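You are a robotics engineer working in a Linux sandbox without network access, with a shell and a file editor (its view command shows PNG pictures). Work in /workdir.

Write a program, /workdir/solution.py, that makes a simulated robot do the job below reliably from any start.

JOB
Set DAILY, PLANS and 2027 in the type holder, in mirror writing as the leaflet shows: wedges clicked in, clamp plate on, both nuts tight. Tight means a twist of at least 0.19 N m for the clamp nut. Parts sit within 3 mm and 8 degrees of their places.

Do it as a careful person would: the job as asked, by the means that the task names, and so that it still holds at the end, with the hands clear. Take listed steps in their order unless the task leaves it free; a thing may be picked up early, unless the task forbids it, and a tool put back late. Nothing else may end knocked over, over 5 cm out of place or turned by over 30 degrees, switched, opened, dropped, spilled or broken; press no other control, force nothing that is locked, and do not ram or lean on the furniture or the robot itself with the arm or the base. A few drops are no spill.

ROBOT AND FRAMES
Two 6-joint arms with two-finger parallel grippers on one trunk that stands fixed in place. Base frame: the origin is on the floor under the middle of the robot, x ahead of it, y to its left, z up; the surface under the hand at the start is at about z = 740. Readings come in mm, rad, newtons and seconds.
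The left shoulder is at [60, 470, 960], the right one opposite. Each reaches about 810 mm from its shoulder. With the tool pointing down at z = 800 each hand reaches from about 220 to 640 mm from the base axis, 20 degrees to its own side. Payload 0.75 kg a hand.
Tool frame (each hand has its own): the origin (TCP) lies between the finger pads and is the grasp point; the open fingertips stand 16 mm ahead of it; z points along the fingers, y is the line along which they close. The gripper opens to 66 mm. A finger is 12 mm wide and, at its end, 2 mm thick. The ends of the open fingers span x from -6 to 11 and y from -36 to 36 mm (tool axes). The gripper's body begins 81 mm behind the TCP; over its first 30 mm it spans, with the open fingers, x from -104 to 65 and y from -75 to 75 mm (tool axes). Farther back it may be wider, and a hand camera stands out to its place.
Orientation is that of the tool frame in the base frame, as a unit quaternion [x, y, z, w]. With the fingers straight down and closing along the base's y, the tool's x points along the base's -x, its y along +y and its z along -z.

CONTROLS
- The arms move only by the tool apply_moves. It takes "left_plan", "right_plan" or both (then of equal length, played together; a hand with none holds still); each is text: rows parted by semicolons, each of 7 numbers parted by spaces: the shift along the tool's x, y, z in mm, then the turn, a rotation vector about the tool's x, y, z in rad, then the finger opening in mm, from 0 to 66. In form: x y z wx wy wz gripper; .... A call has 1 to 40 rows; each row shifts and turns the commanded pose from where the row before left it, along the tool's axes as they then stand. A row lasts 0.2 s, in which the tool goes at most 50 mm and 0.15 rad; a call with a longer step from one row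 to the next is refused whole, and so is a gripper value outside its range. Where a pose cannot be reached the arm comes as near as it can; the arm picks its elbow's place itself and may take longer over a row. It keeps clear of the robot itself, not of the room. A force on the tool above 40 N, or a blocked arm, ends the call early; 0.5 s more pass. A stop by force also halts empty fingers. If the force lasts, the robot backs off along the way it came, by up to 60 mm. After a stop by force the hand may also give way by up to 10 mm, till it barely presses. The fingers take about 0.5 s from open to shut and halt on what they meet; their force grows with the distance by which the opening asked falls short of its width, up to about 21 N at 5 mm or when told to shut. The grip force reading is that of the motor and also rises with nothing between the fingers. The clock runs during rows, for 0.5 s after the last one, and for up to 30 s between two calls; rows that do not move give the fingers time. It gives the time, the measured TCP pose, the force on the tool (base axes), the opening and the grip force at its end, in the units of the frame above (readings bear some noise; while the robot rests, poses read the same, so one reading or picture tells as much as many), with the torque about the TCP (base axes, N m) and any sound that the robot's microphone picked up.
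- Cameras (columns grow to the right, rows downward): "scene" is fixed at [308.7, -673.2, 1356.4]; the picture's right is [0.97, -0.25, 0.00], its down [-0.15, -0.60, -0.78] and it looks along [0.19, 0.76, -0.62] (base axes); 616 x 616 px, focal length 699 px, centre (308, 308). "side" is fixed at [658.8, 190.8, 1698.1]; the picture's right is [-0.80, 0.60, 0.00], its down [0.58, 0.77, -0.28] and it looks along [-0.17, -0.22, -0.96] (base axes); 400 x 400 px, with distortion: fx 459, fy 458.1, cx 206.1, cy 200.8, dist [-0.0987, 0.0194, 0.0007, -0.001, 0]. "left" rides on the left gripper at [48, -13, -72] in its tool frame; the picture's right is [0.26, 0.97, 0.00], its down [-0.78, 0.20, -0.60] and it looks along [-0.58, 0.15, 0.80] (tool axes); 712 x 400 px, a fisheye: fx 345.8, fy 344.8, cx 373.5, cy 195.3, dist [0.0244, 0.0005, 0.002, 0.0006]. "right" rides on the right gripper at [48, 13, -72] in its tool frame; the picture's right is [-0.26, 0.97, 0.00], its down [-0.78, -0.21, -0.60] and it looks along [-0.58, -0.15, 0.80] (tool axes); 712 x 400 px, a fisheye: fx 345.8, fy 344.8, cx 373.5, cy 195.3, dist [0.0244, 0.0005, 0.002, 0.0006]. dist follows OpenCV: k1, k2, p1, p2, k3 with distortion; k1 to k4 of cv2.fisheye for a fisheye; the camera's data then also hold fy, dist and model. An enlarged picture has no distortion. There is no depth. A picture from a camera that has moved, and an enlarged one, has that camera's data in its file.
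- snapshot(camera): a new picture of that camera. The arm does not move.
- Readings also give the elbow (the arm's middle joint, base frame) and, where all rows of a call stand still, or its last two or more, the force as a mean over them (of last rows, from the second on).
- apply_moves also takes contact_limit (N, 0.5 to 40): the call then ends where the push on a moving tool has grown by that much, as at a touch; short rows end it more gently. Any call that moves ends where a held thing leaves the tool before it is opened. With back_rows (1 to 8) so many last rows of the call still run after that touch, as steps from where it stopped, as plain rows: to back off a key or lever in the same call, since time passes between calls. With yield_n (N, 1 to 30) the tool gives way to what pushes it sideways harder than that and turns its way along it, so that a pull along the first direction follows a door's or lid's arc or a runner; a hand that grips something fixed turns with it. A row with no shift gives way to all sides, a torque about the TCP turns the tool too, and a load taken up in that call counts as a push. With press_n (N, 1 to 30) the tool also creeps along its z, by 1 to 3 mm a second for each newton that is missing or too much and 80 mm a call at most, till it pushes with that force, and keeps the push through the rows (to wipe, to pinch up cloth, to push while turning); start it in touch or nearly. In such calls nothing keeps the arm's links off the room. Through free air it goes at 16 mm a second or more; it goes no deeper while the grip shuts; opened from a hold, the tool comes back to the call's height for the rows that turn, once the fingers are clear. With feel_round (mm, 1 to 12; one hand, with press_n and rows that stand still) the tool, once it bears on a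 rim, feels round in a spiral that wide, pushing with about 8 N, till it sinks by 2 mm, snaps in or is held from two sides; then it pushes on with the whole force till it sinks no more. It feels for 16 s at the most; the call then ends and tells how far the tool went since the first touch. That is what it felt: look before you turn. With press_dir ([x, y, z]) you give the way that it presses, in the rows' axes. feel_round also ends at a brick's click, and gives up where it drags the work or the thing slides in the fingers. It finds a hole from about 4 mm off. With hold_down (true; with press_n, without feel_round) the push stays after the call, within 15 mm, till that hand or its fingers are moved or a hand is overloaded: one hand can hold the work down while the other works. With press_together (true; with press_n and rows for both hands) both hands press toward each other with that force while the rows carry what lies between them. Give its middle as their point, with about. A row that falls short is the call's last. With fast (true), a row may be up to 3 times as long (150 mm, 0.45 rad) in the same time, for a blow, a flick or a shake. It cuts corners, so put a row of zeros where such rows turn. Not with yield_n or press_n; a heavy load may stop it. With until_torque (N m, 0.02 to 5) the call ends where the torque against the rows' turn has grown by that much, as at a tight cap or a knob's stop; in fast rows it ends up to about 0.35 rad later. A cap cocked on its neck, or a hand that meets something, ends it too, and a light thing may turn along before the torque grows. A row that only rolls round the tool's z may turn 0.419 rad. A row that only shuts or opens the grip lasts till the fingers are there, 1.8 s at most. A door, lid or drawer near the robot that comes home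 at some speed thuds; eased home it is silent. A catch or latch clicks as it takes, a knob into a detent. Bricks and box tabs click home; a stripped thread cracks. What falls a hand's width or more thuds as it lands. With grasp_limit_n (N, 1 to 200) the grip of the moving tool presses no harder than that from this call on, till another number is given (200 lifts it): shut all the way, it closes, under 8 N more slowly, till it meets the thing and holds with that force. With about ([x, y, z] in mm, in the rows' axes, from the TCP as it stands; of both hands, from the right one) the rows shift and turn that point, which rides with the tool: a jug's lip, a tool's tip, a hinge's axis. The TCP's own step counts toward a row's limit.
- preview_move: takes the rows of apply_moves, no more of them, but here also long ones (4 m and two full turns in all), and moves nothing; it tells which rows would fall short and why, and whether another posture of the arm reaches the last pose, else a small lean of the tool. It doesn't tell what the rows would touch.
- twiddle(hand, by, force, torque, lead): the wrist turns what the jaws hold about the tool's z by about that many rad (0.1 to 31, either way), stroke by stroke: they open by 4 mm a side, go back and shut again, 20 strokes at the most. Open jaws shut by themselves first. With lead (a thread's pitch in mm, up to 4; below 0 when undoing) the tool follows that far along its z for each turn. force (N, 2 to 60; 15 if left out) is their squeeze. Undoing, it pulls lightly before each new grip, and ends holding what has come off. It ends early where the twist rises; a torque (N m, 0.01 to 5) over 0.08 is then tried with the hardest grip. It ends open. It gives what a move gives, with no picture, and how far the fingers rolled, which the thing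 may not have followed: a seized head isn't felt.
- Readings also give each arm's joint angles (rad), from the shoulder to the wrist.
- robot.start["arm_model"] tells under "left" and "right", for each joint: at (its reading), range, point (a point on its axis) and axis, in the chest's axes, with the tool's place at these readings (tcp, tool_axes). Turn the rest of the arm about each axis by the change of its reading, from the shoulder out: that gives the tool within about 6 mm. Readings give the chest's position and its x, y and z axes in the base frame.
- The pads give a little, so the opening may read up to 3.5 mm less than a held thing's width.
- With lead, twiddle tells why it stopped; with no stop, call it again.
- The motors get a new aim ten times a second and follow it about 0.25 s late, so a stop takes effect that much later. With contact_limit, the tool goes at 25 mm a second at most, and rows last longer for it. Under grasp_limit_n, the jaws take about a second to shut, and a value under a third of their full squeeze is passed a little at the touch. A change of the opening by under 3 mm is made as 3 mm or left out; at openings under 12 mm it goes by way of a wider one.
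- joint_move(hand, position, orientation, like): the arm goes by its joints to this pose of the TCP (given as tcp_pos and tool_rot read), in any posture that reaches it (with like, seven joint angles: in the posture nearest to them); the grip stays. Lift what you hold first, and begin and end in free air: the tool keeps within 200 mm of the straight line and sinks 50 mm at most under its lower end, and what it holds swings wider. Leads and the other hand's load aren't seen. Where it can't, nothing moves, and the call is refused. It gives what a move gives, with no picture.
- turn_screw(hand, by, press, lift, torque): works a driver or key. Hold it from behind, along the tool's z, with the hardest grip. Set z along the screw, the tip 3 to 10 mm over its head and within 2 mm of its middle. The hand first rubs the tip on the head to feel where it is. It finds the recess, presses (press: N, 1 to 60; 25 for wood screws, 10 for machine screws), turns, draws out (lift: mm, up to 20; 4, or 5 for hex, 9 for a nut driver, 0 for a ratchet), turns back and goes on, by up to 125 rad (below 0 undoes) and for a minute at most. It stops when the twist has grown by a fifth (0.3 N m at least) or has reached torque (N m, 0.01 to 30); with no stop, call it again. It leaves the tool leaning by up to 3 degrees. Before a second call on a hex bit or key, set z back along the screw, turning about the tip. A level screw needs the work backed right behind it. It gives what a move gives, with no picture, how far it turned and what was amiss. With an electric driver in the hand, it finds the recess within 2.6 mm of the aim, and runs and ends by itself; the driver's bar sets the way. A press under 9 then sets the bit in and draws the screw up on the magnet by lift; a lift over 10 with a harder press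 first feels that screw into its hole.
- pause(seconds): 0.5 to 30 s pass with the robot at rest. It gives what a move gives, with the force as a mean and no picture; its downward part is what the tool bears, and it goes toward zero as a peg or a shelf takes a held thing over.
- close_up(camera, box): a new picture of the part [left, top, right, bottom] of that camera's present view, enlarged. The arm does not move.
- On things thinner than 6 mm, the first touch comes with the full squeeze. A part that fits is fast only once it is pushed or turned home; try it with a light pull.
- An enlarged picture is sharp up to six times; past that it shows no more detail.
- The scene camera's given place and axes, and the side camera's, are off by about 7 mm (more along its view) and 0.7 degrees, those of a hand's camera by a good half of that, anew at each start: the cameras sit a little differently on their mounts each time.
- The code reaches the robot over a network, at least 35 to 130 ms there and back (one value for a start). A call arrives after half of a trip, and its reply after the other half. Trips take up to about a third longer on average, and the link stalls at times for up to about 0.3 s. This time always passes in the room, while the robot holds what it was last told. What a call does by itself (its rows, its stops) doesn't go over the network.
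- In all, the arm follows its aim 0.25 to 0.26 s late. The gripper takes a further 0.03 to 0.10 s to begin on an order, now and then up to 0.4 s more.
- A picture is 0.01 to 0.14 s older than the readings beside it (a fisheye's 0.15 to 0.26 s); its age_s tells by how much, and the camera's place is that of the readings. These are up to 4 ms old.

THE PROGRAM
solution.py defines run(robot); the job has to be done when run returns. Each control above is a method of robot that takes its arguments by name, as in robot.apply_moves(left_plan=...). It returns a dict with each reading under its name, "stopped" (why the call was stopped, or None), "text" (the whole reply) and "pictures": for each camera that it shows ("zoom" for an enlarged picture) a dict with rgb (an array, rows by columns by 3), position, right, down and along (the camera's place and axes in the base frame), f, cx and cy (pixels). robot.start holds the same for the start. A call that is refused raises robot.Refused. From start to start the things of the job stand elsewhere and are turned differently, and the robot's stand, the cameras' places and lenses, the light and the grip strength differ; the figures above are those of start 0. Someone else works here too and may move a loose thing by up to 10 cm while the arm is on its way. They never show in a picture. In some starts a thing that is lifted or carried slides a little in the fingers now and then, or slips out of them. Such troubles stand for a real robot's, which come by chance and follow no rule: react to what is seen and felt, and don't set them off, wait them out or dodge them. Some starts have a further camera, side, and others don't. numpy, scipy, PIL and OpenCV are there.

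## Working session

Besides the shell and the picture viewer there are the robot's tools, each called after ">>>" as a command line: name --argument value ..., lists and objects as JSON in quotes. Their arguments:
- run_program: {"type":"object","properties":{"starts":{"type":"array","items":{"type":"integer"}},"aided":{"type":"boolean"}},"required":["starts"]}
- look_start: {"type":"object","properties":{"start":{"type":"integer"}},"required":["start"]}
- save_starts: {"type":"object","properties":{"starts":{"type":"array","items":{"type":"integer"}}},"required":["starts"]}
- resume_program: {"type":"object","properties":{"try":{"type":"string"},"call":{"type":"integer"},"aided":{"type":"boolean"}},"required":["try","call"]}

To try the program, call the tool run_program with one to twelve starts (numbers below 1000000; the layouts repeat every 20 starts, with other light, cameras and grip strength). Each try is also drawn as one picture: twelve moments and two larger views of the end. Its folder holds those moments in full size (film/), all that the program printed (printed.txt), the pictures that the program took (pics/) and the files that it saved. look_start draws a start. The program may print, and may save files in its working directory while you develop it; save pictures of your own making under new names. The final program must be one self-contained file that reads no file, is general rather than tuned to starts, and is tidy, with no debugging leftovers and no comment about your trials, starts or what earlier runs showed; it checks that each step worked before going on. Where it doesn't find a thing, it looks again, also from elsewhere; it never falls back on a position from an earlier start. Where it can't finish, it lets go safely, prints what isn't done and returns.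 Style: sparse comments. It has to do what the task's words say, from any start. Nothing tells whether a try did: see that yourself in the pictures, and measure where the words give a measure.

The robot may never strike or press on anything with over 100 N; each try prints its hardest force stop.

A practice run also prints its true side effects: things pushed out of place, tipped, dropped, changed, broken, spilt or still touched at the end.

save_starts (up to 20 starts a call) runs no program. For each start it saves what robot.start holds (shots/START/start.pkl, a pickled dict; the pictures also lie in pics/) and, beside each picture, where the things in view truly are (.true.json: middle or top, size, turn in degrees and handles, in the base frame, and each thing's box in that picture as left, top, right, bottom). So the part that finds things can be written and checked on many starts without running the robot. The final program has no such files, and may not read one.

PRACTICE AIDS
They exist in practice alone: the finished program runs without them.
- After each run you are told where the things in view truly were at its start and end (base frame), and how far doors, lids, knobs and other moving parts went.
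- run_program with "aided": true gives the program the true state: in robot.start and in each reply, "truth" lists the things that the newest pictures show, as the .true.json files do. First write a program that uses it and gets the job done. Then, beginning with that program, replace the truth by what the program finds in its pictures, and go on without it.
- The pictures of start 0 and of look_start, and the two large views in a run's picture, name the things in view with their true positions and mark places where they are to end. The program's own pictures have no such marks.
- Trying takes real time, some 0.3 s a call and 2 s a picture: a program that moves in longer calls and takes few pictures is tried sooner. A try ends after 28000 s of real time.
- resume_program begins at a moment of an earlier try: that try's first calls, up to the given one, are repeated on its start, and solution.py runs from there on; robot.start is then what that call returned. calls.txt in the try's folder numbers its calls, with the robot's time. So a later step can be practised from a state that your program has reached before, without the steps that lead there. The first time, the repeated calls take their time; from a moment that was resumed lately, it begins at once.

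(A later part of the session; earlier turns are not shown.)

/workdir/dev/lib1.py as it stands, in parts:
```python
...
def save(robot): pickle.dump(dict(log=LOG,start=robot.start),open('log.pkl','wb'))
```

>>> run_program --starts '[1048,1049,1050,1051,1052,1053,1054,1055,1056,1057,1058,1059]'

```text
start 1048: the program ran to its end; ended at 1554 s after 899 calls; force stops 0; side effects: none; picture: runs/039_start1048/film.png
truly, at the start (base frame, mm): type holder middle [485.0, 0.0, 769.0], turned -90.0 degrees; letter y block middle [440.0, -208.0, 764.0], turned -90.0 degrees; letter l block middle [440.0, 266.0, 764.0], turned -90.0 degrees; letter i block middle [505.0, -324.0, 764.0], turned -90.0 degrees; letter a block middle [505.0, 150.0, 764.0], turned -90.0 degrees; letter d block middle [440.0, -324.0, 764.0], turned -90.0 degrees; letter s block middle [440.0, 150.0, 764.0], turned -90.0 degrees; letter n block middle [505.0, -208.0, 764.0], turned -90.0 degrees; letter a block middle [505.0, 266.0, 764.0], turned -90.0 degrees; letter l block middle [440.0, -150.0, 764.0], turned -90.0 degrees; letter p block middle [440.0, 324.0, 764.0], turned -90.0 degrees; figure seven block middle [505.0, -266.0, 764.0], turned -90.0 degrees; figure two block middle [505.0, 208.0, 764.0], turned -90.0 degrees; figure zero block middle [440.0, -266.0, 764.0], turned -90.0 degrees; figure two block middle [440.0, 208.0, 764.0], turned -90.0 degrees; clamp plate middle [606.0, 220.0, 757.0], turned 0.0 degrees
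truly, at the end (base frame, mm): type holder middle [483.0, 1.0, 769.0], turned -91.0 degrees; letter y block middle [529.0, 71.0, 776.0], turned -91.0 degrees; letter l block middle [483.0, 12.0, 776.0], turned -91.0 degrees; letter i block middle [528.0, 31.0, 776.0], turned -91.0 degrees; letter a block middle [528.0, 11.0, 776.0], turned -91.0 degrees; letter d block middle [528.0, -9.0, 776.0], turned -91.0 degrees; letter s block middle [484.0, 71.0, 776.0], turned -91.0 degrees; letter n block middle [484.0, 51.0, 776.0], turned -91.0 degrees; letter a block middle [483.0, 32.0, 776.0], turned -91.0 degrees; letter l block middle [528.0, 51.0, 776.0], turned -91.0 degrees; letter p block middle [483.0, -8.0, 776.0], turned -91.0 degrees; figure seven block middle [439.0, 70.0, 776.0], turned -91.0 degrees; figure two block middle [438.0, 45.0, 776.0], turned -91.0 degrees; figure zero block middle [438.0, 20.0, 776.0], turned -91.0 degrees; figure two block middle [438.0, -5.0, 776.0], turned -91.0 degrees; clamp plate middle [481.0, -56.0, 785.0], turned -90.0 degrees
Trouble: L did not go into its channel

start 1049: the program ran to its end; ended at 1317 s after 783 calls; force stops 0; side effects: none; picture: runs/039_start1049/film.png
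truly, at the start (base frame, mm): type holder middle [479.0, 3.0, 769.0], turned -90.0 degrees; letter y block middle [432.0, -205.0, 764.0], turned -90.0 degrees; letter l block middle [436.0, 269.0, 764.0], turned -90.0 degrees; letter i block middle [496.0, -321.0, 764.0], turned -90.0 degrees; letter a block middle [500.0, 153.0, 764.0], turned -90.0 degrees; letter d block middle [431.0, -321.0, 764.0], turned -90.0 degrees; letter s block middle [435.0, 153.0, 764.0], turned -90.0 degrees; letter n block middle [497.0, -205.0, 764.0], turned -90.0 degrees; letter a block middle [501.0, 269.0, 764.0], turned -90.0 degrees; letter l block middle [433.0, -147.0, 764.0], turned -90.0 degrees; letter p block middle [437.0, 327.0, 764.0], turned -90.0 degrees; figure seven block middle [497.0, -263.0, 764.0], turned -90.0 degrees; figure two block middle [501.0, 211.0, 764.0], turned -90.0 degrees; figure zero block middle [432.0, -263.0, 764.0], turned -90.0 degrees; figure two block middle [436.0, 211.0, 764.0], turned -90.0 degrees; clamp plate middle [602.0, 222.0, 757.0], turned 0.0 degrees
truly, at the end (base frame, mm): type holder middle [478.0, 4.0, 769.0], turned -91.0 degrees; letter y block middle [524.0, 74.0, 776.0], turned -91.0 degrees; letter l block middle [478.0, 15.0, 776.0], turned -91.0 degrees; letter i block middle [523.0, 34.0, 776.0], turned -91.0 degrees; letter a block middle [523.0, 14.0, 776.0], turned -91.0 degrees; letter d block middle [523.0, -6.0, 776.0], turned -91.0 degrees; letter s block middle [479.0, 74.0, 776.0], turned -91.0 degrees; letter n block middle [478.0, 55.0, 776.0], turned -91.0 degrees; letter a block middle [478.0, 35.0, 776.0], turned -91.0 degrees; letter l block middle [524.0, 54.0, 776.0], turned -91.0 degrees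; letter p block middle [478.0, -5.0, 776.0], turned -91.0 degrees; figure seven block middle [434.0, 73.0, 776.0], turned -91.0 degrees; figure two block middle [433.0, -2.0, 776.0], turned -91.0 degrees; figure zero block middle [433.0, 23.0, 776.0], turned -91.0 degrees; figure two block middle [433.0, 48.0, 776.0], turned -91.0 degrees; clamp plate middle [478.0, -52.0, 785.0], turned -91.0 degrees

start 1050: the program ran to its end; ended at 1411 s after 811 calls; force stops 0; side effects: none; picture: runs/039_start1050/film.png
truly, at the start (base frame, mm): type holder middle [483.0, -5.0, 769.0], turned -91.0 degrees; letter y block middle [436.0, -212.0, 764.0], turned -91.0 degrees; letter l block middle [441.0, 262.0, 764.0], turned -91.0 degrees; letter i block middle [499.0, -329.0, 764.0], turned -91.0 degrees; letter a block middle [505.0, 145.0, 764.0], turned -91.0 degrees; letter d block middle [434.0, -328.0, 764.0], turned -91.0 degrees; letter s block middle [440.0, 146.0, 764.0], turned -91.0 degrees; letter n block middle [501.0, -213.0, 764.0], turned -91.0 degrees; letter a block middle [506.0, 261.0, 764.0], turned -91.0 degrees; letter l block middle [436.0, -154.0, 764.0], turned -91.0 degrees; letter p block middle [442.0, 320.0, 764.0], turned -91.0 degrees; figure seven block middle [500.0, -271.0, 764.0], turned -91.0 degrees; figure two block middle [505.0, 203.0, 764.0], turned -91.0 degrees; figure zero block middle [435.0, -270.0, 764.0], turned -91.0 degrees; figure two block middle [440.0, 204.0, 764.0], turned -91.0 degrees; clamp plate middle [606.0, 214.0, 757.0], turned -1.0 degrees
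truly, at the end (base frame, mm): type holder middle [482.0, -3.0, 769.0], turned -91.0 degrees; letter y block middle [529.0, 66.0, 776.0], turned -91.0 degrees; letter l block middle [482.0, 7.0, 776.0], turned -91.0 degrees; letter i block middle [528.0, 26.0, 776.0], turned -91.0 degrees; letter a block middle [527.0, 6.0, 776.0], turned -91.0 degrees; letter d block middle [527.0, -14.0, 776.0], turned -91.0 degrees; letter s block middle [484.0, 67.0, 776.0], turned -91.0 degrees; letter n block middle [483.0, 47.0, 776.0], turned -91.0 degrees; letter a block middle [482.0, 27.0, 776.0], turned -91.0 degrees; letter l block middle [528.0, 46.0, 776.0], turned -91.0 degrees; letter p block middle [482.0, -13.0, 776.0], turned -91.0 degrees; figure seven block middle [438.0, 65.0, 776.0], turned -91.0 degrees; figure two block middle [438.0, 40.0, 776.0], turned -91.0 degrees; figure zero block middle [438.0, 15.0, 776.0], turned -91.0 degrees; figure two block middle [437.0, -10.0, 776.0], turned -91.0 degrees; clamp plate middle [482.0, -60.0, 785.0], turned -91.0 degrees
Trouble: I is not where it was

start 1051: the program ran to its end; ended at 1391 s after 823 calls; force stops 0; side effects: none; picture: runs/039_start1051/film.png
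truly, at the start (base frame, mm): type holder middle [479.0, -5.0, 769.0], turned -90.0 degrees; letter y block middle [432.0, -213.0, 764.0], turned -90.0 degrees; letter l block middle [436.0, 261.0, 764.0], turned -90.0 degrees; letter i block middle [496.0, -329.0, 764.0], turned -90.0 degrees; letter a block middle [500.0, 145.0, 764.0], turned -90.0 degrees; letter d block middle [431.0, -329.0, 764.0], turned -90.0 degrees; letter s block middle [435.0, 145.0, 764.0], turned -90.0 degrees; letter n block middle [497.0, -213.0, 764.0], turned -90.0 degrees; letter a block middle [501.0, 261.0, 764.0], turned -90.0 degrees; letter l block middle [433.0, -155.0, 764.0], turned -90.0 degrees; letter p block middle [436.0, 319.0, 764.0], turned -90.0 degrees; figure seven block middle [497.0, -271.0, 764.0], turned -90.0 degrees; figure two block middle [500.0, 203.0, 764.0], turned -90.0 degrees; figure zero block middle [432.0, -271.0, 764.0], turned -90.0 degrees; figure two block middle [435.0, 203.0, 764.0], turned -90.0 degrees; clamp plate middle [601.0, 214.0, 757.0], turned 0.0 degrees
truly, at the end (base frame, mm): type holder middle [478.0, -3.0, 769.0], turned -91.0 degrees; letter y block middle [524.0, 66.0, 776.0], turned -91.0 degrees; letter l block middle [478.0, 7.0, 776.0], turned -91.0 degrees; letter i block middle [523.0, 26.0, 776.0], turned -91.0 degrees; letter a block middle [523.0, 6.0, 776.0], turned -91.0 degrees; letter d block middle [523.0, -14.0, 776.0], turned -91.0 degrees; letter s block middle [479.0, 67.0, 776.0], turned -91.0 degrees; letter n block middle [478.0, 47.0, 776.0], turned -91.0 degrees; letter a block middle [478.0, 27.0, 776.0], turned -91.0 degrees; letter l block middle [524.0, 46.0, 776.0], turned -91.0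 degrees; letter p block middle [478.0, -13.0, 776.0], turned -91.0 degrees; figure seven block middle [434.0, 65.0, 776.0], turned -91.0 degrees; figure two block middle [434.0, 40.0, 776.0], turned -91.0 degrees; figure zero block middle [433.0, 15.0, 776.0], turned -91.0 degrees; figure two block middle [433.0, -10.0, 776.0], turned -91.0 degrees; clamp plate middle [477.0, -60.0, 785.0], turned -91.0 degrees

start 1052: the program ran to its end; ended at 1323 s after 774 calls; force stops 0; side effects: none; picture: runs/039_start1052/film.png
truly, at the start (base frame, mm): type holder middle [480.0, -11.0, 769.0], turned -89.0 degrees; letter y block middle [437.0, -219.0, 764.0], turned -89.0 degrees; letter l block middle [432.0, 254.0, 764.0], turned -89.0 degrees; letter i block middle [503.0, -335.0, 764.0], turned -89.0 degrees; letter a block middle [498.0, 139.0, 764.0], turned -89.0 degrees; letter d block middle [438.0, -335.0, 764.0], turned -89.0 degrees; letter s block middle [433.0, 138.0, 764.0], turned -89.0 degrees; letter n block middle [502.0, -219.0, 764.0], turned -89.0 degrees; letter a block middle [497.0, 255.0, 764.0], turned -89.0 degrees; letter l block middle [436.0, -161.0, 764.0], turned -89.0 degrees; letter p block middle [431.0, 312.0, 764.0], turned -89.0 degrees; figure seven block middle [502.0, -277.0, 764.0], turned -89.0 degrees; figure two block middle [497.0, 197.0, 764.0], turned -89.0 degrees; figure zero block middle [437.0, -277.0, 764.0], turned -89.0 degrees; figure two block middle [432.0, 196.0, 764.0], turned -89.0 degrees; clamp plate middle [598.0, 210.0, 757.0], turned 1.0 degrees
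truly, at the end (base frame, mm): type holder middle [478.0, -10.0, 769.0], turned -90.0 degrees; letter y block middle [524.0, 60.0, 776.0], turned -90.0 degrees; letter l block middle [479.0, 0.0, 776.0], turned -90.0 degrees; letter i block middle [523.0, 20.0, 776.0], turned -90.0 degrees; letter a block middle [523.0, 0.0, 776.0], turned -90.0 degrees; letter d block middle [524.0, -20.0, 776.0], turned -90.0 degrees; letter s block middle [479.0, 60.0, 776.0], turned -90.0 degrees; letter n block middle [479.0, 40.0, 776.0], turned -90.0 degrees; letter a block middle [478.0, 20.0, 776.0], turned -90.0 degrees; letter l block middle [524.0, 40.0, 776.0], turned -90.0 degrees; letter p block middle [479.0, -20.0, 776.0], turned -90.0 degrees; figure seven block middle [434.0, 57.0, 776.0], turned -90.0 degrees; figure two block middle [433.0, -17.0, 776.0], turned -90.0 degrees; figure zero block middle [433.0, 8.0, 776.0], turned -90.0 degrees; figure two block middle [433.0, 33.0, 776.0], turned -90.0 degrees; clamp plate middle [478.0, -66.0, 785.0], turned -90.0 degrees

start 1053: the program ran to its end; ended at 1336 s after 807 calls; force stops 0; side effects: none; picture: runs/039_start1053/film.png
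truly, at the start (base frame, mm): type holder middle [475.0, -5.0, 769.0], turned -89.0 degrees; letter y block middle [433.0, -214.0, 764.0], turned -89.0 degrees; letter l block middle [427.0, 260.0, 764.0], turned -89.0 degrees; letter i block middle [500.0, -329.0, 764.0], turned -89.0 degrees; letter a block middle [493.0, 145.0, 764.0], turned -89.0 degrees; letter d block middle [435.0, -330.0, 764.0], turned -89.0 degrees; letter s block middle [428.0, 144.0, 764.0], turned -89.0 degrees; letter n block middle [498.0, -213.0, 764.0], turned -89.0 degrees; letter a block middle [492.0, 261.0, 764.0], turned -89.0 degrees; letter l block middle [432.0, -156.0, 764.0], turned -89.0 degrees; letter p block middle [426.0, 318.0, 764.0], turned -89.0 degrees; figure seven block middle [499.0, -271.0, 764.0], turned -89.0 degrees; figure two block middle [493.0, 203.0, 764.0], turned -89.0 degrees; figure zero block middle [434.0, -272.0, 764.0], turned -89.0 degrees; figure two block middle [428.0, 202.0, 764.0], turned -89.0 degrees; clamp plate middle [594.0, 216.0, 757.0], turned 1.0 degrees
truly, at the end (base frame, mm): type holder middle [474.0, -4.0, 769.0], turned -90.0 degrees; letter y block middle [519.0, 66.0, 776.0], turned -90.0 degrees; letter l block middle [474.0, 7.0, 776.0], turned -90.0 degrees; letter i block middle [519.0, 26.0, 776.0], turned -90.0 degrees; letter a block middle [519.0, 6.0, 776.0], turned -90.0 degrees; letter d block middle [519.0, -13.0, 776.0], turned -90.0 degrees; letter s block middle [474.0, 66.0, 776.0], turned -90.0 degrees; letter n block middle [473.0, 47.0, 776.0], turned -90.0 degrees; letter a block middle [474.0, 27.0, 776.0], turned -90.0 degrees; letter l block middle [519.0, 46.0, 776.0], turned -90.0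 degrees; letter p block middle [474.0, -13.0, 776.0], turned -90.0 degrees; figure seven block middle [429.0, 64.0, 776.0], turned -90.0 degrees; figure two block middle [429.0, 39.0, 776.0], turned -90.0 degrees; figure zero block middle [429.0, 14.0, 776.0], turned -90.0 degrees; figure two block middle [429.0, -11.0, 776.0], turned -90.0 degrees; clamp plate middle [474.0, -60.0, 785.0], turned -90.0 degrees

start 1054: the program ran to its end; ended at 1395 s after 802 calls; force stops 0; side effects: none; picture: runs/039_start1054/film.png
truly, at the start (base frame, mm): type holder middle [481.0, -13.0, 769.0], turned -89.0 degrees; letter y block middle [441.0, -222.0, 764.0], turned -89.0 degrees; letter l block middle [430.0, 252.0, 764.0], turned -89.0 degrees; letter i block middle [509.0, -336.0, 764.0], turned -89.0 degrees; letter a block middle [498.0, 138.0, 764.0], turned -89.0 degrees; letter d block middle [444.0, -338.0, 764.0], turned -89.0 degrees; letter s block middle [433.0, 136.0, 764.0], turned -89.0 degrees; letter n block middle [506.0, -220.0, 764.0], turned -89.0 degrees; letter a block middle [495.0, 254.0, 764.0], turned -89.0 degrees; letter l block middle [440.0, -164.0, 764.0], turned -89.0 degrees; letter p block middle [429.0, 310.0, 764.0], turned -89.0 degrees; figure seven block middle [507.0, -278.0, 764.0], turned -89.0 degrees; figure two block middle [496.0, 196.0, 764.0], turned -89.0 degrees; figure zero block middle [442.0, -280.0, 764.0], turned -89.0 degrees; figure two block middle [431.0, 194.0, 764.0], turned -89.0 degrees; clamp plate middle [597.0, 210.0, 757.0], turned 1.0 degrees
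truly, at the end (base frame, mm): type holder middle [480.0, -11.0, 769.0], turned -89.0 degrees; letter y block middle [524.0, 59.0, 776.0], turned -89.0 degrees; letter l block middle [480.0, -1.0, 776.0], turned -89.0 degrees; letter i block middle [525.0, 19.0, 776.0], turned -89.0 degrees; letter a block middle [525.0, -1.0, 776.0], turned -89.0 degrees; letter d block middle [525.0, -20.0, 776.0], turned -89.0 degrees; letter s block middle [479.0, 59.0, 776.0], turned -89.0 degrees; letter n block middle [480.0, 39.0, 776.0], turned -89.0 degrees; letter a block middle [480.0, 19.0, 776.0], turned -89.0 degrees; letter l block middle [524.0, 39.0, 776.0], turned -89.0 degrees; letter p block middle [480.0, -21.0, 776.0], turned -89.0 degrees; figure seven block middle [434.0, 56.0, 776.0], turned -89.0 degrees; figure two block middle [435.0, -19.0, 776.0], turned -89.0 degrees; figure zero block middle [435.0, 6.0, 776.0], turned -89.0 degrees; figure two block middle [434.0, 31.0, 776.0], turned -89.0 degrees; clamp plate middle [481.0, -69.0, 785.0], turned -89.0 degrees
Trouble: 2 is not where it was

start 1055: the program ran to its end; ended at 1736 s after 1015 calls; force stops 0; side effects: none; picture: runs/039_start1055/film.png
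truly, at the start (base frame, mm): type holder middle [485.0, 0.0, 769.0], turned -90.0 degrees; letter y block middle [440.0, -208.0, 764.0], turned -90.0 degrees; letter l block middle [440.0, 266.0, 764.0], turned -90.0 degrees; letter i block middle [505.0, -324.0, 764.0], turned -90.0 degrees; letter a block middle [505.0, 150.0, 764.0], turned -90.0 degrees; letter d block middle [440.0, -324.0, 764.0], turned -90.0 degrees; letter s block middle [440.0, 150.0, 764.0], turned -90.0 degrees; letter n block middle [505.0, -208.0, 764.0], turned -90.0 degrees; letter a block middle [505.0, 266.0, 764.0], turned -90.0 degrees; letter l block middle [440.0, -150.0, 764.0], turned -90.0 degrees; letter p block middle [440.0, 324.0, 764.0], turned -90.0 degrees; figure seven block middle [505.0, -266.0, 764.0], turned -90.0 degrees; figure two block middle [505.0, 208.0, 764.0], turned -90.0 degrees; figure zero block middle [440.0, -266.0, 764.0], turned -90.0 degrees; figure two block middle [440.0, 208.0, 764.0], turned -90.0 degrees; clamp plate middle [606.0, 220.0, 757.0], turned 0.0 degrees
truly, at the end (base frame, mm): type holder middle [484.0, 2.0, 769.0], turned -91.0 degrees; letter y block middle [530.0, 71.0, 776.0], turned -91.0 degrees; letter l block middle [484.0, 12.0, 776.0], turned -91.0 degrees; letter i block middle [530.0, 31.0, 776.0], turned -91.0 degrees; letter a block middle [485.0, 32.0, 776.0], turned -91.0 degrees; letter d block middle [529.0, -9.0, 776.0], turned -91.0 degrees; letter s block middle [485.0, 72.0, 776.0], turned -91.0 degrees; letter n block middle [485.0, 52.0, 776.0], turned -91.0 degrees; letter a block middle [529.0, 11.0, 776.0], turned -91.0 degrees; letter l block middle [530.0, 51.0, 776.0], turned -91.0 degrees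; letter p block middle [484.0, -8.0, 776.0], turned -91.0 degrees; figure seven block middle [440.0, 70.0, 776.0], turned -91.0 degrees; figure two block middle [439.0, 45.0, 776.0], turned -91.0 degrees; figure zero block middle [439.0, 20.0, 776.0], turned -91.0 degrees; figure two block middle [439.0, -5.0, 776.0], turned -91.0 degrees; clamp plate middle [483.0, -55.0, 785.0], turned -91.0 degrees
Trouble: stopped in row 13 (right hand): the held thing left the tool; the commanded pose is now the measured one
Trouble: A did not go into its channel
Trouble: stopped in row 11 (left hand): the held thing left the tool; the commanded pose is now the measured one

start 1056: the program ran to its end; ended at 1353 s after 810 calls; force stops 0; side effects: none; picture: runs/039_start1056/film.png
truly, at the start (base frame, mm): type holder middle [485.0, 0.0, 769.0], turned -90.0 degrees; letter y block middle [440.0, -208.0, 764.0], turned -90.0 degrees; letter l block middle [440.0, 266.0, 764.0], turned -90.0 degrees; letter i block middle [505.0, -324.0, 764.0], turned -90.0 degrees; letter a block middle [505.0, 150.0, 764.0], turned -90.0 degrees; letter d block middle [440.0, -324.0, 764.0], turned -90.0 degrees; letter s block middle [440.0, 150.0, 764.0], turned -90.0 degrees; letter n block middle [505.0, -208.0, 764.0], turned -90.0 degrees; letter a block middle [505.0, 266.0, 764.0], turned -90.0 degrees; letter l block middle [440.0, -150.0, 764.0], turned -90.0 degrees; letter p block middle [440.0, 324.0, 764.0], turned -90.0 degrees; figure seven block middle [505.0, -266.0, 764.0], turned -90.0 degrees; figure two block middle [505.0, 208.0, 764.0], turned -90.0 degrees; figure zero block middle [440.0, -266.0, 764.0], turned -90.0 degrees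; figure two block middle [440.0, 208.0, 764.0], turned -90.0 degrees; clamp plate middle [606.0, 220.0, 757.0], turned 0.0 degrees
truly, at the end (base frame, mm): type holder middle [482.0, 1.0, 769.0], turned -91.0 degrees; letter y block middle [529.0, 71.0, 776.0], turned -91.0 degrees; letter l block middle [483.0, 12.0, 776.0], turned -91.0 degrees; letter i block middle [528.0, 31.0, 776.0], turned -91.0 degrees; letter a block middle [527.0, 11.0, 776.0], turned -91.0 degrees; letter d block middle [528.0, -9.0, 776.0], turned -91.0 degrees; letter s block middle [484.0, 71.0, 776.0], turned -91.0 degrees; letter n block middle [484.0, 51.0, 776.0], turned -91.0 degrees; letter a block middle [483.0, 32.0, 776.0], turned -91.0 degrees; letter l block middle [528.0, 51.0, 776.0], turned -91.0 degrees; letter p block middle [483.0, -8.0, 776.0], turned -91.0 degrees; figure seven block middle [439.0, 70.0, 776.0], turned -91.0 degrees; figure two block middle [437.0, -5.0, 776.0], turned -91.0 degrees; figure zero block middle [438.0, 20.0, 776.0], turned -91.0 degrees; figure two block middle [439.0, 45.0, 776.0], turned -91.0 degrees; clamp plate middle [482.0, -56.0, 785.0], turned -91.0 degrees

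start 1057: the program ran to its end; ended at 1507 s after 878 calls; force stops 0; side effects: none; picture: runs/039_start1057/film.png
truly, at the start (base frame, mm): type holder middle [473.0, -9.0, 769.0], turned -91.0 degrees; letter y block middle [426.0, -217.0, 764.0], turned -91.0 degrees; letter l block middle [432.0, 257.0, 764.0], turned -91.0 degrees; letter i block middle [489.0, -334.0, 764.0], turned -91.0 degrees; letter a block middle [495.0, 140.0, 764.0], turned -91.0 degrees; letter d block middle [424.0, -333.0, 764.0], turned -91.0 degrees; letter s block middle [430.0, 141.0, 764.0], turned -91.0 degrees; letter n block middle [491.0, -218.0, 764.0], turned -91.0 degrees; letter a block middle [497.0, 256.0, 764.0], turned -91.0 degrees; letter l block middle [426.0, -159.0, 764.0], turned -91.0 degrees; letter p block middle [432.0, 315.0, 764.0], turned -91.0 degrees; figure seven block middle [490.0, -276.0, 764.0], turned -91.0 degrees; figure two block middle [496.0, 198.0, 764.0], turned -91.0 degrees; figure zero block middle [425.0, -275.0, 764.0], turned -91.0 degrees; figure two block middle [431.0, 199.0, 764.0], turned -91.0 degrees; clamp plate middle [597.0, 209.0, 757.0], turned -1.0 degrees
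truly, at the end (base frame, mm): type holder middle [472.0, -7.0, 769.0], turned -91.0 degrees; letter y block middle [519.0, 62.0, 776.0], turned -91.0 degrees; letter l block middle [472.0, 3.0, 776.0], turned -91.0 degrees; letter i block middle [518.0, 22.0, 776.0], turned -91.0 degrees; letter a block middle [518.0, 2.0, 776.0], turned -91.0 degrees; letter d block middle [517.0, -17.0, 776.0], turned -91.0 degrees; letter s block middle [474.0, 63.0, 776.0], turned -91.0 degrees; letter n block middle [473.0, 43.0, 776.0], turned -91.0 degrees; letter a block middle [473.0, 23.0, 776.0], turned -91.0 degrees; letter l block middle [518.0, 42.0, 776.0], turned -91.0 degrees; letter p block middle [472.0, -17.0, 776.0], turned -91.0 degrees; figure seven block middle [428.0, 61.0, 776.0], turned -91.0 degrees; figure two block middle [428.0, 36.0, 776.0], turned -91.0 degrees; figure zero block middle [428.0, 12.0, 776.0], turned -91.0 degrees; figure two block middle [427.0, -13.0, 776.0], turned -91.0 degrees; clamp plate middle [472.0, -63.0, 785.0], turned -91.0 degrees
Trouble: I is not where it was
Trouble: stopped in row 14 (left hand): the held thing left the tool; the commanded pose is now the measured one
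Trouble: wedge did not go into its channel

start 1058: the program ran to its end; ended at 1369 s after 778 calls; force stops 0; side effects: none; picture: runs/039_start1058/film.png
truly, at the start (base frame, mm): type holder middle [477.0, -13.0, 769.0], turned -92.0 degrees; letter y block middle [426.0, -219.0, 764.0], turned -92.0 degrees; letter l block middle [441.0, 255.0, 764.0], turned -92.0 degrees; letter i block middle [487.0, -337.0, 764.0], turned -92.0 degrees; letter a block middle [502.0, 137.0, 764.0], turned -92.0 degrees; letter d block middle [422.0, -335.0, 764.0], turned -92.0 degrees; letter s block middle [437.0, 139.0, 764.0], turned -92.0 degrees; letter n block middle [491.0, -221.0, 764.0], turned -92.0 degrees; letter a block middle [506.0, 253.0, 764.0], turned -92.0 degrees; letter l block middle [427.0, -161.0, 764.0], turned -92.0 degrees; letter p block middle [443.0, 313.0, 764.0], turned -92.0 degrees; figure seven block middle [489.0, -279.0, 764.0], turned -92.0 degrees; figure two block middle [504.0, 195.0, 764.0], turned -92.0 degrees; figure zero block middle [424.0, -277.0, 764.0], turned -92.0 degrees; figure two block middle [439.0, 197.0, 764.0], turned -92.0 degrees; clamp plate middle [606.0, 203.0, 757.0], turned -2.0 degrees
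truly, at the end (base frame, mm): type holder middle [475.0, -12.0, 769.0], turned -93.0 degrees; letter y block middle [524.0, 56.0, 776.0], turned -93.0 degrees; letter l block middle [476.0, -1.0, 776.0], turned -93.0 degrees; letter i block middle [522.0, 16.0, 776.0], turned -93.0 degrees; letter a block middle [521.0, -4.0, 776.0], turned -93.0 degrees; letter d block middle [520.0, -23.0, 776.0], turned -93.0 degrees; letter s block middle [479.0, 58.0, 776.0], turned -93.0 degrees; letter n block middle [478.0, 38.0, 776.0], turned -93.0 degrees; letter a block middle [477.0, 18.0, 776.0], turned -93.0 degrees; letter l block middle [523.0, 36.0, 776.0], turned -93.0 degrees; letter p block middle [475.0, -21.0, 776.0], turned -93.0 degrees; figure seven block middle [434.0, 58.0, 776.0], turned -93.0 degrees; figure two block middle [433.0, 33.0, 776.0], turned -93.0 degrees; figure zero block middle [431.0, 8.0, 776.0], turned -93.0 degrees; figure two block middle [430.0, -17.0, 776.0], turned -93.0 degrees; clamp plate middle [473.0, -68.0, 785.0], turned -93.0 degrees

start 1059: the program ran to its end; ended at 1403 s after 834 calls; force stops 0; side effects: none; picture: runs/039_start1059/film.png
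truly, at the start (base frame, mm): type holder middle [473.0, -2.0, 769.0], turned -90.0 degrees; letter y block middle [429.0, -211.0, 764.0], turned -90.0 degrees; letter l block middle [427.0, 263.0, 764.0], turned -90.0 degrees; letter i block middle [494.0, -326.0, 764.0], turned -90.0 degrees; letter a block middle [492.0, 148.0, 764.0], turned -90.0 degrees; letter d block middle [429.0, -327.0, 764.0], turned -90.0 degrees; letter s block middle [427.0, 147.0, 764.0], turned -90.0 degrees; letter n block middle [494.0, -210.0, 764.0], turned -90.0 degrees; letter a block middle [492.0, 264.0, 764.0], turned -90.0 degrees; letter l block middle [428.0, -153.0, 764.0], turned -90.0 degrees; letter p block middle [426.0, 321.0, 764.0], turned -90.0 degrees; figure seven block middle [494.0, -268.0, 764.0], turned -90.0 degrees; figure two block middle [492.0, 206.0, 764.0], turned -90.0 degrees; figure zero block middle [429.0, -269.0, 764.0], turned -90.0 degrees; figure two block middle [427.0, 205.0, 764.0], turned -90.0 degrees; clamp plate middle [593.0, 218.0, 757.0], turned 0.0 degrees
truly, at the end (base frame, mm): type holder middle [471.0, -1.0, 769.0], turned -91.0 degrees; letter y block middle [517.0, 68.0, 776.0], turned -91.0 degrees; letter l block middle [471.0, 9.0, 776.0], turned -91.0 degrees; letter i block middle [516.0, 28.0, 776.0], turned -91.0 degrees; letter a block middle [516.0, 8.0, 776.0], turned -91.0 degrees; letter d block middle [516.0, -12.0, 776.0], turned -91.0 degrees; letter s block middle [472.0, 69.0, 776.0], turned -91.0 degrees; letter n block middle [472.0, 49.0, 776.0], turned -91.0 degrees; letter a block middle [471.0, 29.0, 776.0], turned -91.0 degrees; letter l block middle [517.0, 48.0, 776.0], turned -91.0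 degrees; letter p block middle [471.0, -11.0, 776.0], turned -91.0 degrees; figure seven block middle [427.0, 67.0, 776.0], turned -91.0 degrees; figure two block middle [426.0, 42.0, 776.0], turned -91.0 degrees; figure zero block middle [426.0, 17.0, 776.0], turned -91.0 degrees; figure two block middle [425.0, -8.0, 776.0], turned -91.0 degrees; clamp plate middle [470.0, -58.0, 785.0], turned -91.0 degrees
Trouble: stopped in row 7 (right hand): the held thing left the tool; the commanded pose is now the measured one
Trouble: stopped in row 6 (left hand): the held thing left the tool; the commanded pose is now the measured one
```

```bash
cd /workdir && cp solution.py dev/final_039.py && rm -rf dev/src_039 && cp -r src dev/src_039 && ls runs/039_start1048 runs/039_start1048/film; ls runs/039_start1048/pics | tail -8; for d in runs/039_start10*; do echo "$d: $(tr '\n' '|' < $d/printed.txt | cut -c1-250)"; done; tail -25 runs/039_start1048/calls.txt | cut -c1-260
```

```text
runs/039_start1048:
calls.txt
film
film.png
pics
printed.txt
solution.py

runs/039_start1048/film:
00_0s.png
01_55s.png
02_93s.png
03_156s.png
04_248s.png
05_386s.png
06_535s.png
07_740s.png
08_912s.png
09_1126s.png
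10_1317s.png
11_1554s.png
857_right.json
857_right.png
935_right.json
935_right.png
948_right.json
948_right.png
961_right.json
961_right.png
runs/039_start1048: Trouble: L did not go into its channel|
runs/039_start1049: 
runs/039_start1050: Trouble: I is not where it was|
runs/039_start1051: 
runs/039_start1052: 
runs/039_start1053: 
runs/039_start1054: Trouble: 2 is not where it was|
runs/039_start1055: Trouble: stopped in row 13 (right hand): the held thing left the tool; the commanded pose is now the measured one|Trouble: A did not go into its channel|Trouble: stopped in row 11 (left hand): the held thing left the tool; the commanded pose is now t
runs/039_start1056: 
runs/039_start1057: Trouble: I is not where it was|Trouble: stopped in row 14 (left hand): the held thing left the tool; the commanded pose is now the measured one|Trouble: wedge did not go into its channel|
runs/039_start1058: 
runs/039_start1059: Trouble: stopped in row 7 (right hand): the held thing left the tool; the commanded pose is now the measured one|Trouble: stopped in row 6 (left hand): the held thing left the tool; the commanded pose is now the measured one|
875 1514.8 s apply_moves
876 1516.1 s apply_moves
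877 1517.5 s apply_moves
878 1519.2 s apply_moves
879 1520.6 s apply_moves
880 1521.7 s apply_moves
881 1523.8 s apply_moves
882 1524.7 s joint_move
883 1525.6 s apply_moves
884 1527.9 s apply_moves
885 1528.0 s snapshot
886 1529.6 s apply_moves
887 1530.9 s apply_moves
888 1532.5 s apply_moves
889 1533.8 s apply_moves
890 1535.1 s apply_moves
891 1536.5 s apply_moves
892 1537.9 s apply_moves
893 1539.2 s apply_moves
894 1541.4 s apply_moves
895 1542.3 s joint_move
896 1549.6 s apply_moves
897 1549.7 s snapshot
898 1553.5 s apply_moves
899 1554.3 s joint_move
```

View /workdir/runs/039_start1055/film.png

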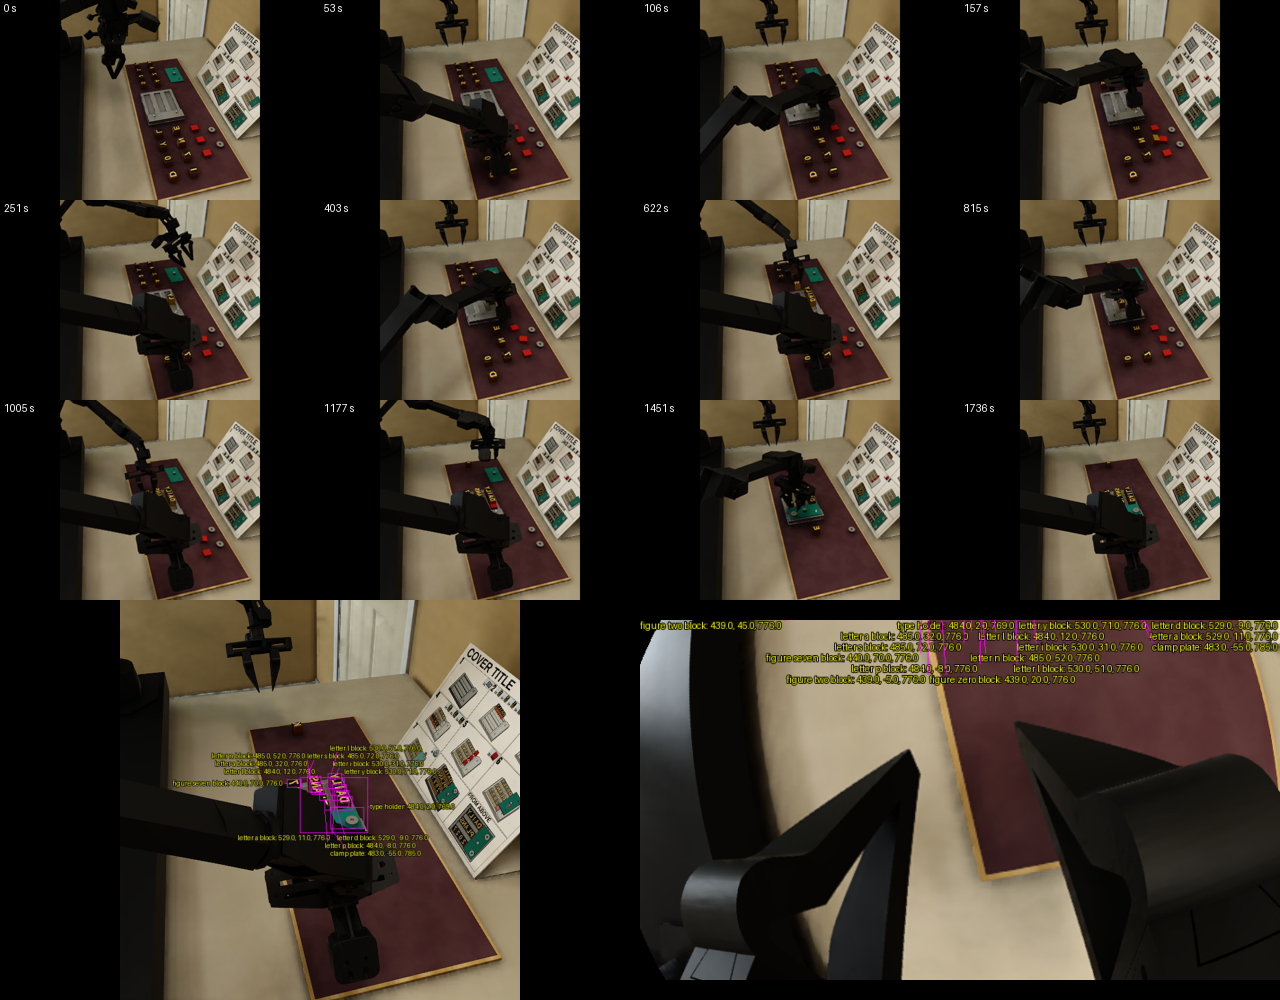

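```bash
cd /workdir && cat > /tmp/mont.py <<'E'
import glob,sys,json,numpy as np
from PIL import Image,ImageDraw
ds=sorted(glob.glob(sys.argv[1]))
tiles=[]
for d in ds:
    fs=sorted(glob.glob(d+'/pics/*_right.png'),key=lambda f:int(f.split('/')[-1].split('_')[0]))
    im=Image.open(fs[-1]).convert('RGB')
    a=np.asarray(im).astype(int)
    m=(a[...,1]>a[...,0]+25)&(a[...,2]>a[...,0]+10)
    ys,xs=np.nonzero(m)
    cx,cy=(int(np.median(xs)),int(np.median(ys))) if len(xs) else (356,200)
    t=im.crop((cx-170,cy-110,cx+90,cy+110)).resize((390,330),Image.LANCZOS)
    ImageDraw.Draw(t).text((3,3),d[-4:]+' '+fs[-1].split('/')[-1],fill=(255,255,0))
    tiles.append(t)
W=4
M=Image.new('RGB',(390*W,330*((len(tiles)+W-1)//W)))
for i,t in enumerate(tiles): M.paste(t,(390*(i%W),330*(i//W)))
M.save('/tmp/mont.png')
E
python3 /tmp/mont.py 'runs/039_start*'; grep -n "def tighten\|def screw\|def fasten\|def fit_nut\|def nut" solution.py; sed -n '/def press_wedge/,$p' solution.py
```

```text
1503:    def tighten(self, part):
    def press_wedge(self, part, ahead):
        """Lays the edge of the shut fingers across the wedge, a little toward the type from its middle,
        and presses until it is heard to snap in."""
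        arm, R, edge = self.right, leaning(90, 27), FINGERTIPS + [0, -2, 0]
        edgewise = R @ rotm([0, 0, -np.pi / 2])

        def at(z):
            return pose(edgewise, np.r_[part.xy + (0, ahead), z] - edgewise @ edge)
        self.park(self.left)
        self.approach(arm, tips_at([*part.xy, 60], R), 0)
        self.check(arm)
        arm.go(at(56))
        arm.settle(at(49), edge, FAIR, 2)
        arm.settle(at(37), edge, FAIR * [1, 1, 1, 1.5, 0.5, 2], 3)
        snaps = arm.snaps
        try:
            for force in (3, 10, 16, 22, 28):
                arm.step(at(BED - 1), edge, FAIR, (0, 0, -force))
                if arm.snaps > snaps or apply(arm.tool, edge)[2] > BED + 6:
                    break
        finally:
            part.secured = arm.snaps > snaps
        arm.go(at(62), pace=10)

    def wedge_row(self, index):
        wedge = self.placed('wedge', ROWS[index][0]) or self.set_wedge(index)
        for attempt, ahead in enumerate((1.3, 2.8, 1.8, 0.5)):
            if attempt == 2 and not wedge.secured:
                self.set_wedge(index, wedge)
            if not wedge.secured:
                self.press_wedge(wedge, ahead)
        if not wedge.secured:
            raise Failed('the wedge of %s did not click in' % ROWS[index][1])

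    # The clamp

    def set_plate(self):
        def options(part):
            def merit(local):
                ends = part.pose @ local, PLATE_PLACE @ local
                roll = np.ptp([self.left.solve(T)[5] for T in ends])
                return min(self.left.room(T) for T in ends) - 0.3 * (roll > np.pi)
            grasps = sorted((usual_grasp(part.kind, h, 28) for h in range(-20, 110, 3)), key=merit, reverse=True)
            return [(self.left, local) for local in grasps if self.left.room(PLATE_PLACE @ local) > 0.4]
        arm, part, local = self.fetch('plate', options)
        self.pick(arm, part, local)

        def at(z, aside=(0, 0)):
            return shift(*aside, z - BED) @ PLATE_PLACE @ inv(arm.held)

        def between_holes():
            return apply(arm.held, [14, 0, 0])
        arm.go(shift(z=70) @ arm.tool, at(75), at(60))
        self.check(arm)
        arm.settle(at(47), between_holes(), FAIR, 2)
        for aside in SEARCH[:8] * 1.3:
            self.check(arm)
            arm.settle(at(43.5, aside), between_holes(), np.array([0.7, 0.7, 1.5, 1.2, 1.2, 0.6]))
            for z in (37, 30, BED):
                arm.step(at(z, aside), between_holes(), FINE, TOUCH)
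            if (arm.tool @ arm.held)[2, 3] < BED + 6:
                break
            arm.step(at(47), between_holes(), FAIR, TOUCH)
        else:
            raise Failed('the plate did not go over the studs')
        self.release(arm, PLATE_PLACE, 30, 50)
        return part

    def check_plate(self, part):
        arm = self.right
        self.park(self.left)
        self.approach(arm, self.viewpoint(arm, 0, -55, 95), 66)
        T = self.measure(self.check(arm), part)
        if T is None or np.linalg.norm(T[:2, 3] - PLATE_PLACE[:2, 3]) > 3:
            part.fitted = False
            raise Failed('the plate does not lie in its place')
        part.pose = shift(*np.clip(T[:2, 3] - PLATE_PLACE[:2, 3], -0.7, 0.7)) @ PLATE_PLACE
        part.landmark = Edges(apply(part.pose, part.kind.segments[:4]), 4, 'green', FITTED)

    def start_nut(self, stud):
        """Feels the stud's top with the nut's rim, then seeks the spot where the nut sinks below that height."""
        def options(part):
            return [(self.right, usual_grasp(part.kind, heading, 24)) for heading in (58, 40, 75, 20, 95, 0)]
        arm, part, local = self.fetch('nut', options)
        self.pick(arm, part, local)
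        arm.held = arm.held @ flat(0, 0, 0, heading_of(inv(arm.held)) - np.radians(58))

        def at(z, aside=(0, 0)):
            return flat(*np.add(stud, aside), z) @ inv(arm.held)

        def sink(aside, tolerance):
            bottom = arm.held[:3, 3]
            arm.settle(at(top + 2.2, aside), bottom, np.array([tolerance, tolerance, 1.2, 1.5, 1.5, 3]))
            for depth in (2, 5):
                arm.step(at(top - depth, aside), bottom, FINE * [0.6, 0.6, 1, 1, 1.5, 3], TOUCH)
            return (arm.tool @ arm.held)[2, 3]
        top = STUD_TOP + 1
        self.travel(arm, at(60))
        self.check(arm)
        arm.settle(at(48, (0, -6)), arm.held[:3, 3], FAIR, 2)
        self.check(arm)
        top = sink((0, -6), 1.5)
        for aside in SEARCH if abs(top - STUD_TOP) < 3.5 else ():
            arm.step(shift(z=top + 4 - (arm.tool @ arm.held)[2, 3]) @ arm.tool, arm.held[:3, 3], FAIR, TOUCH)
            if sink(aside, 0.5) < top - 1.7:
                self.check(arm)
                if np.linalg.norm((arm.tool @ arm.held)[:2, 3] - stud) < 3:
                    self.release(arm, flat(*stud, NUT_SEAT + 3.5), 36, 30)
                    return part
        raise Failed('the nut did not go onto its stud')

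    def above_nut(self, part, roll):
        """The hand's pose for turning a nut. At no roll the grip lies across the arm's reach."""
        arm = self.right
        x, y = (apply(flat(*arm.state[6:10]), part.pose[:3, 3]) - arm.points[0])[:2]
        for lean in range(15):
            R = leaning(np.degrees(np.arctan2(y, x) - arm.state[9]), lean) @ rotm([0, 0, np.pi])
            T = tips_at([*part.xy, NUT_SEAT + 4 + lean / 7], R)
            if arm.room(T) > 0.5:
                break
        return T @ flat(0, 0, 0, roll)

    def roll_over(self, part):
        return yaw_of(inv(self.above_nut(part, 0)) @ self.right.tool)

    def grip_nut(self, part, roll):
        arm, play = self.right, max(0, 2 - part.turned / 12)
        goal = shift(z=1.4 * play) @ self.above_nut(part, roll)
        for _ in range(3):
            if arm.roll(arm.solve(goal)[5] - arm.q[5], 0.4, 34) or np.hypot(*arm.miss(goal, FINGERTIPS)[:2]) > 6:
                arm.lift_off(34, goal[2, 3] + 24 - arm.tool[2, 3])
            if arm.tool[2, 3] > goal[2, 3] + 10:
                arm.settle(shift(z=22) @ goal, FINGERTIPS, FAIR * 2, 2)
                arm.register(self.look(arm), self.outlines())
                arm.settle(shift(z=16) @ goal, FINGERTIPS, FAIR * [1.3, 1.3, 1.6, 1, 1, 2], 4)
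            arm.settle(goal, FINGERTIPS, np.array([1.8, 1.8, 2 + 0.4 * play, 2, 2, 4]), 10)
            arm.grip(0)
            if 19 < arm.opening < 26:
                return
            arm.lift_off(34, 24)
        raise Failed('no grip on a nut')

    def on_stud(self, part, slack):
        arm = self.right
        for y in (-75, -95, -60):
            self.travel(arm, self.viewpoint(arm, -0.8 * part.xy[0], y, 85))
            if self.measure(self.check(arm), part, slack) is not None:
                return True
        return False

    def run_down(self, part):
        """Spins a nut stroke by stroke until it bears, and returns a roll at which the fingers lie on its flats."""
        arm = self.right
        for k in range(26):
            self.grip_nut(part, FIRST_ROLL)
            before, press = arm.q[5], 7 * (k < 2)
            if press:
                arm.lean_on((0, 0, -press))
            stopped = arm.roll(2.4, 0.2, until_torque=0.12)
            part.turned += arm.q[5] - before
            end = self.roll_over(part)
            if stopped or np.linalg.norm(apply(arm.tool, FINGERTIPS)[:2] - part.xy) > 4:
                arm.lift_off(34, 24)
            elif press:
                arm.lean_on((0, 0, press))
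            if 'torque' in stopped and end < FIRST_ROLL + 1.2 and part.turned > THREAD - 4:
                return end
        raise Failed('a nut did not run down')

    def twist_nut(self, part, flats):
        """Twists in small steps until, in two strokes running, the nut has stood up to more than the wanted torque.
        A stroke ends at a high torque, or where the fingers ride up from the nut's flats."""
        arm, firm = self.right, 0
        for k in range(10):
            self.grip_nut(part, wrap(flats + 0.08, np.pi / 4) - 0.15)
            twists, openings = [], [arm.opening]
            while len(twists) < 6:
                stopped = arm.roll(0.079, 0.02)
                twists.append(arm.torque - ROLL_FRICTION)
                openings.append(arm.opening)
                riding = arm.opening > min(openings) + 0.6
                if stopped or riding or max(twists) > 1.8 * TIGHT:
                    break
            flats = self.roll_over(part) - 0.05 - 0.17 * (arm.opening - NUT_FLATS)
            arm.lift_off(34, 24)
            firm = firm + 1 if max(twists) > TIGHT * (1.8 if not riding else 1.2 if k < 4 else 1) else 0
            if firm == 2:
                return True
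        return False

    def tighten(self, part):
        arm = self.right
        self.park(self.left)
        self.approach(arm, shift(z=35) @ self.above_nut(part, FIRST_ROLL), 34)
        if not any(self.twist_nut(part, self.run_down(part)) for _ in range(2)):
            raise Failed('a nut could not be twisted tight')
        part.pose = flat(*part.xy, NUT_SEAT)
        part.secured = self.on_stud(part, 4.5)
        if not part.secured:
            raise Failed('a nut is not seen on its seat')

    def set_row(self, index):
        arm = self.right
        for name in ROWS[index][1][::-1][len(self.rows[index]):]:
            arm = self.set_type(index, name)
        if not self.rows[index][-1].landmark:
            self.finish_row(arm, index)

    def placed(self, name, x):
        return next((p for p in self.parts if p.fitted and p.kind.name == name and abs(p.xy[0] - x) < 15), None)

    def proceed(self):
        for index in range(3):
            self.set_row(index)
        for index in range(3):
            self.wedge_row(index)
        plate = self.placed('plate', 0) or self.set_plate()
        if not plate.landmark:
            self.check_plate(plate)
        for stud in STUDS:
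            nut = self.placed('nut', stud[0]) or self.start_nut(stud)
            if not nut.secured:
                self.tighten(nut)
        self.park(self.right)

    def give_up(self):
        for action in (self.free_hands, lambda: self.park(self.right), lambda: self.park(self.left)):
            try:
                action()
            except Exception as trouble:
                print('Trouble:', trouble)
        done = [part.kind.name for part in self.parts if part.secured or part.landmark]
        steps = [('setting ' + text, len(row) == len(text) and row[-1].landmark)
                 for row, (_, text) in zip(self.rows, ROWS)]
        steps += [('clicking the wedges in', done.count('wedge') == 3), ('putting the plate on', 'plate' in done),
                  ('tightening the nuts', done.count('nut') == 2)]
        print('Not done:', ', '.join(name for name, finished in steps if not finished) or 'clearing the hands')

    def work(self, fresh=True):
        setbacks, best = 0, 0
        while setbacks < 4:
            try:
                if fresh:
                    self.recover()
                return self.proceed()
            except Exception as trouble:
                print('Trouble:', trouble)
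                progress = sum(part.fitted for part in self.parts)
                setbacks, best, fresh = 1 if progress > best else setbacks + 1, max(best, progress), True
        self.give_up()


def run(robot):
    Job(robot).work()
```

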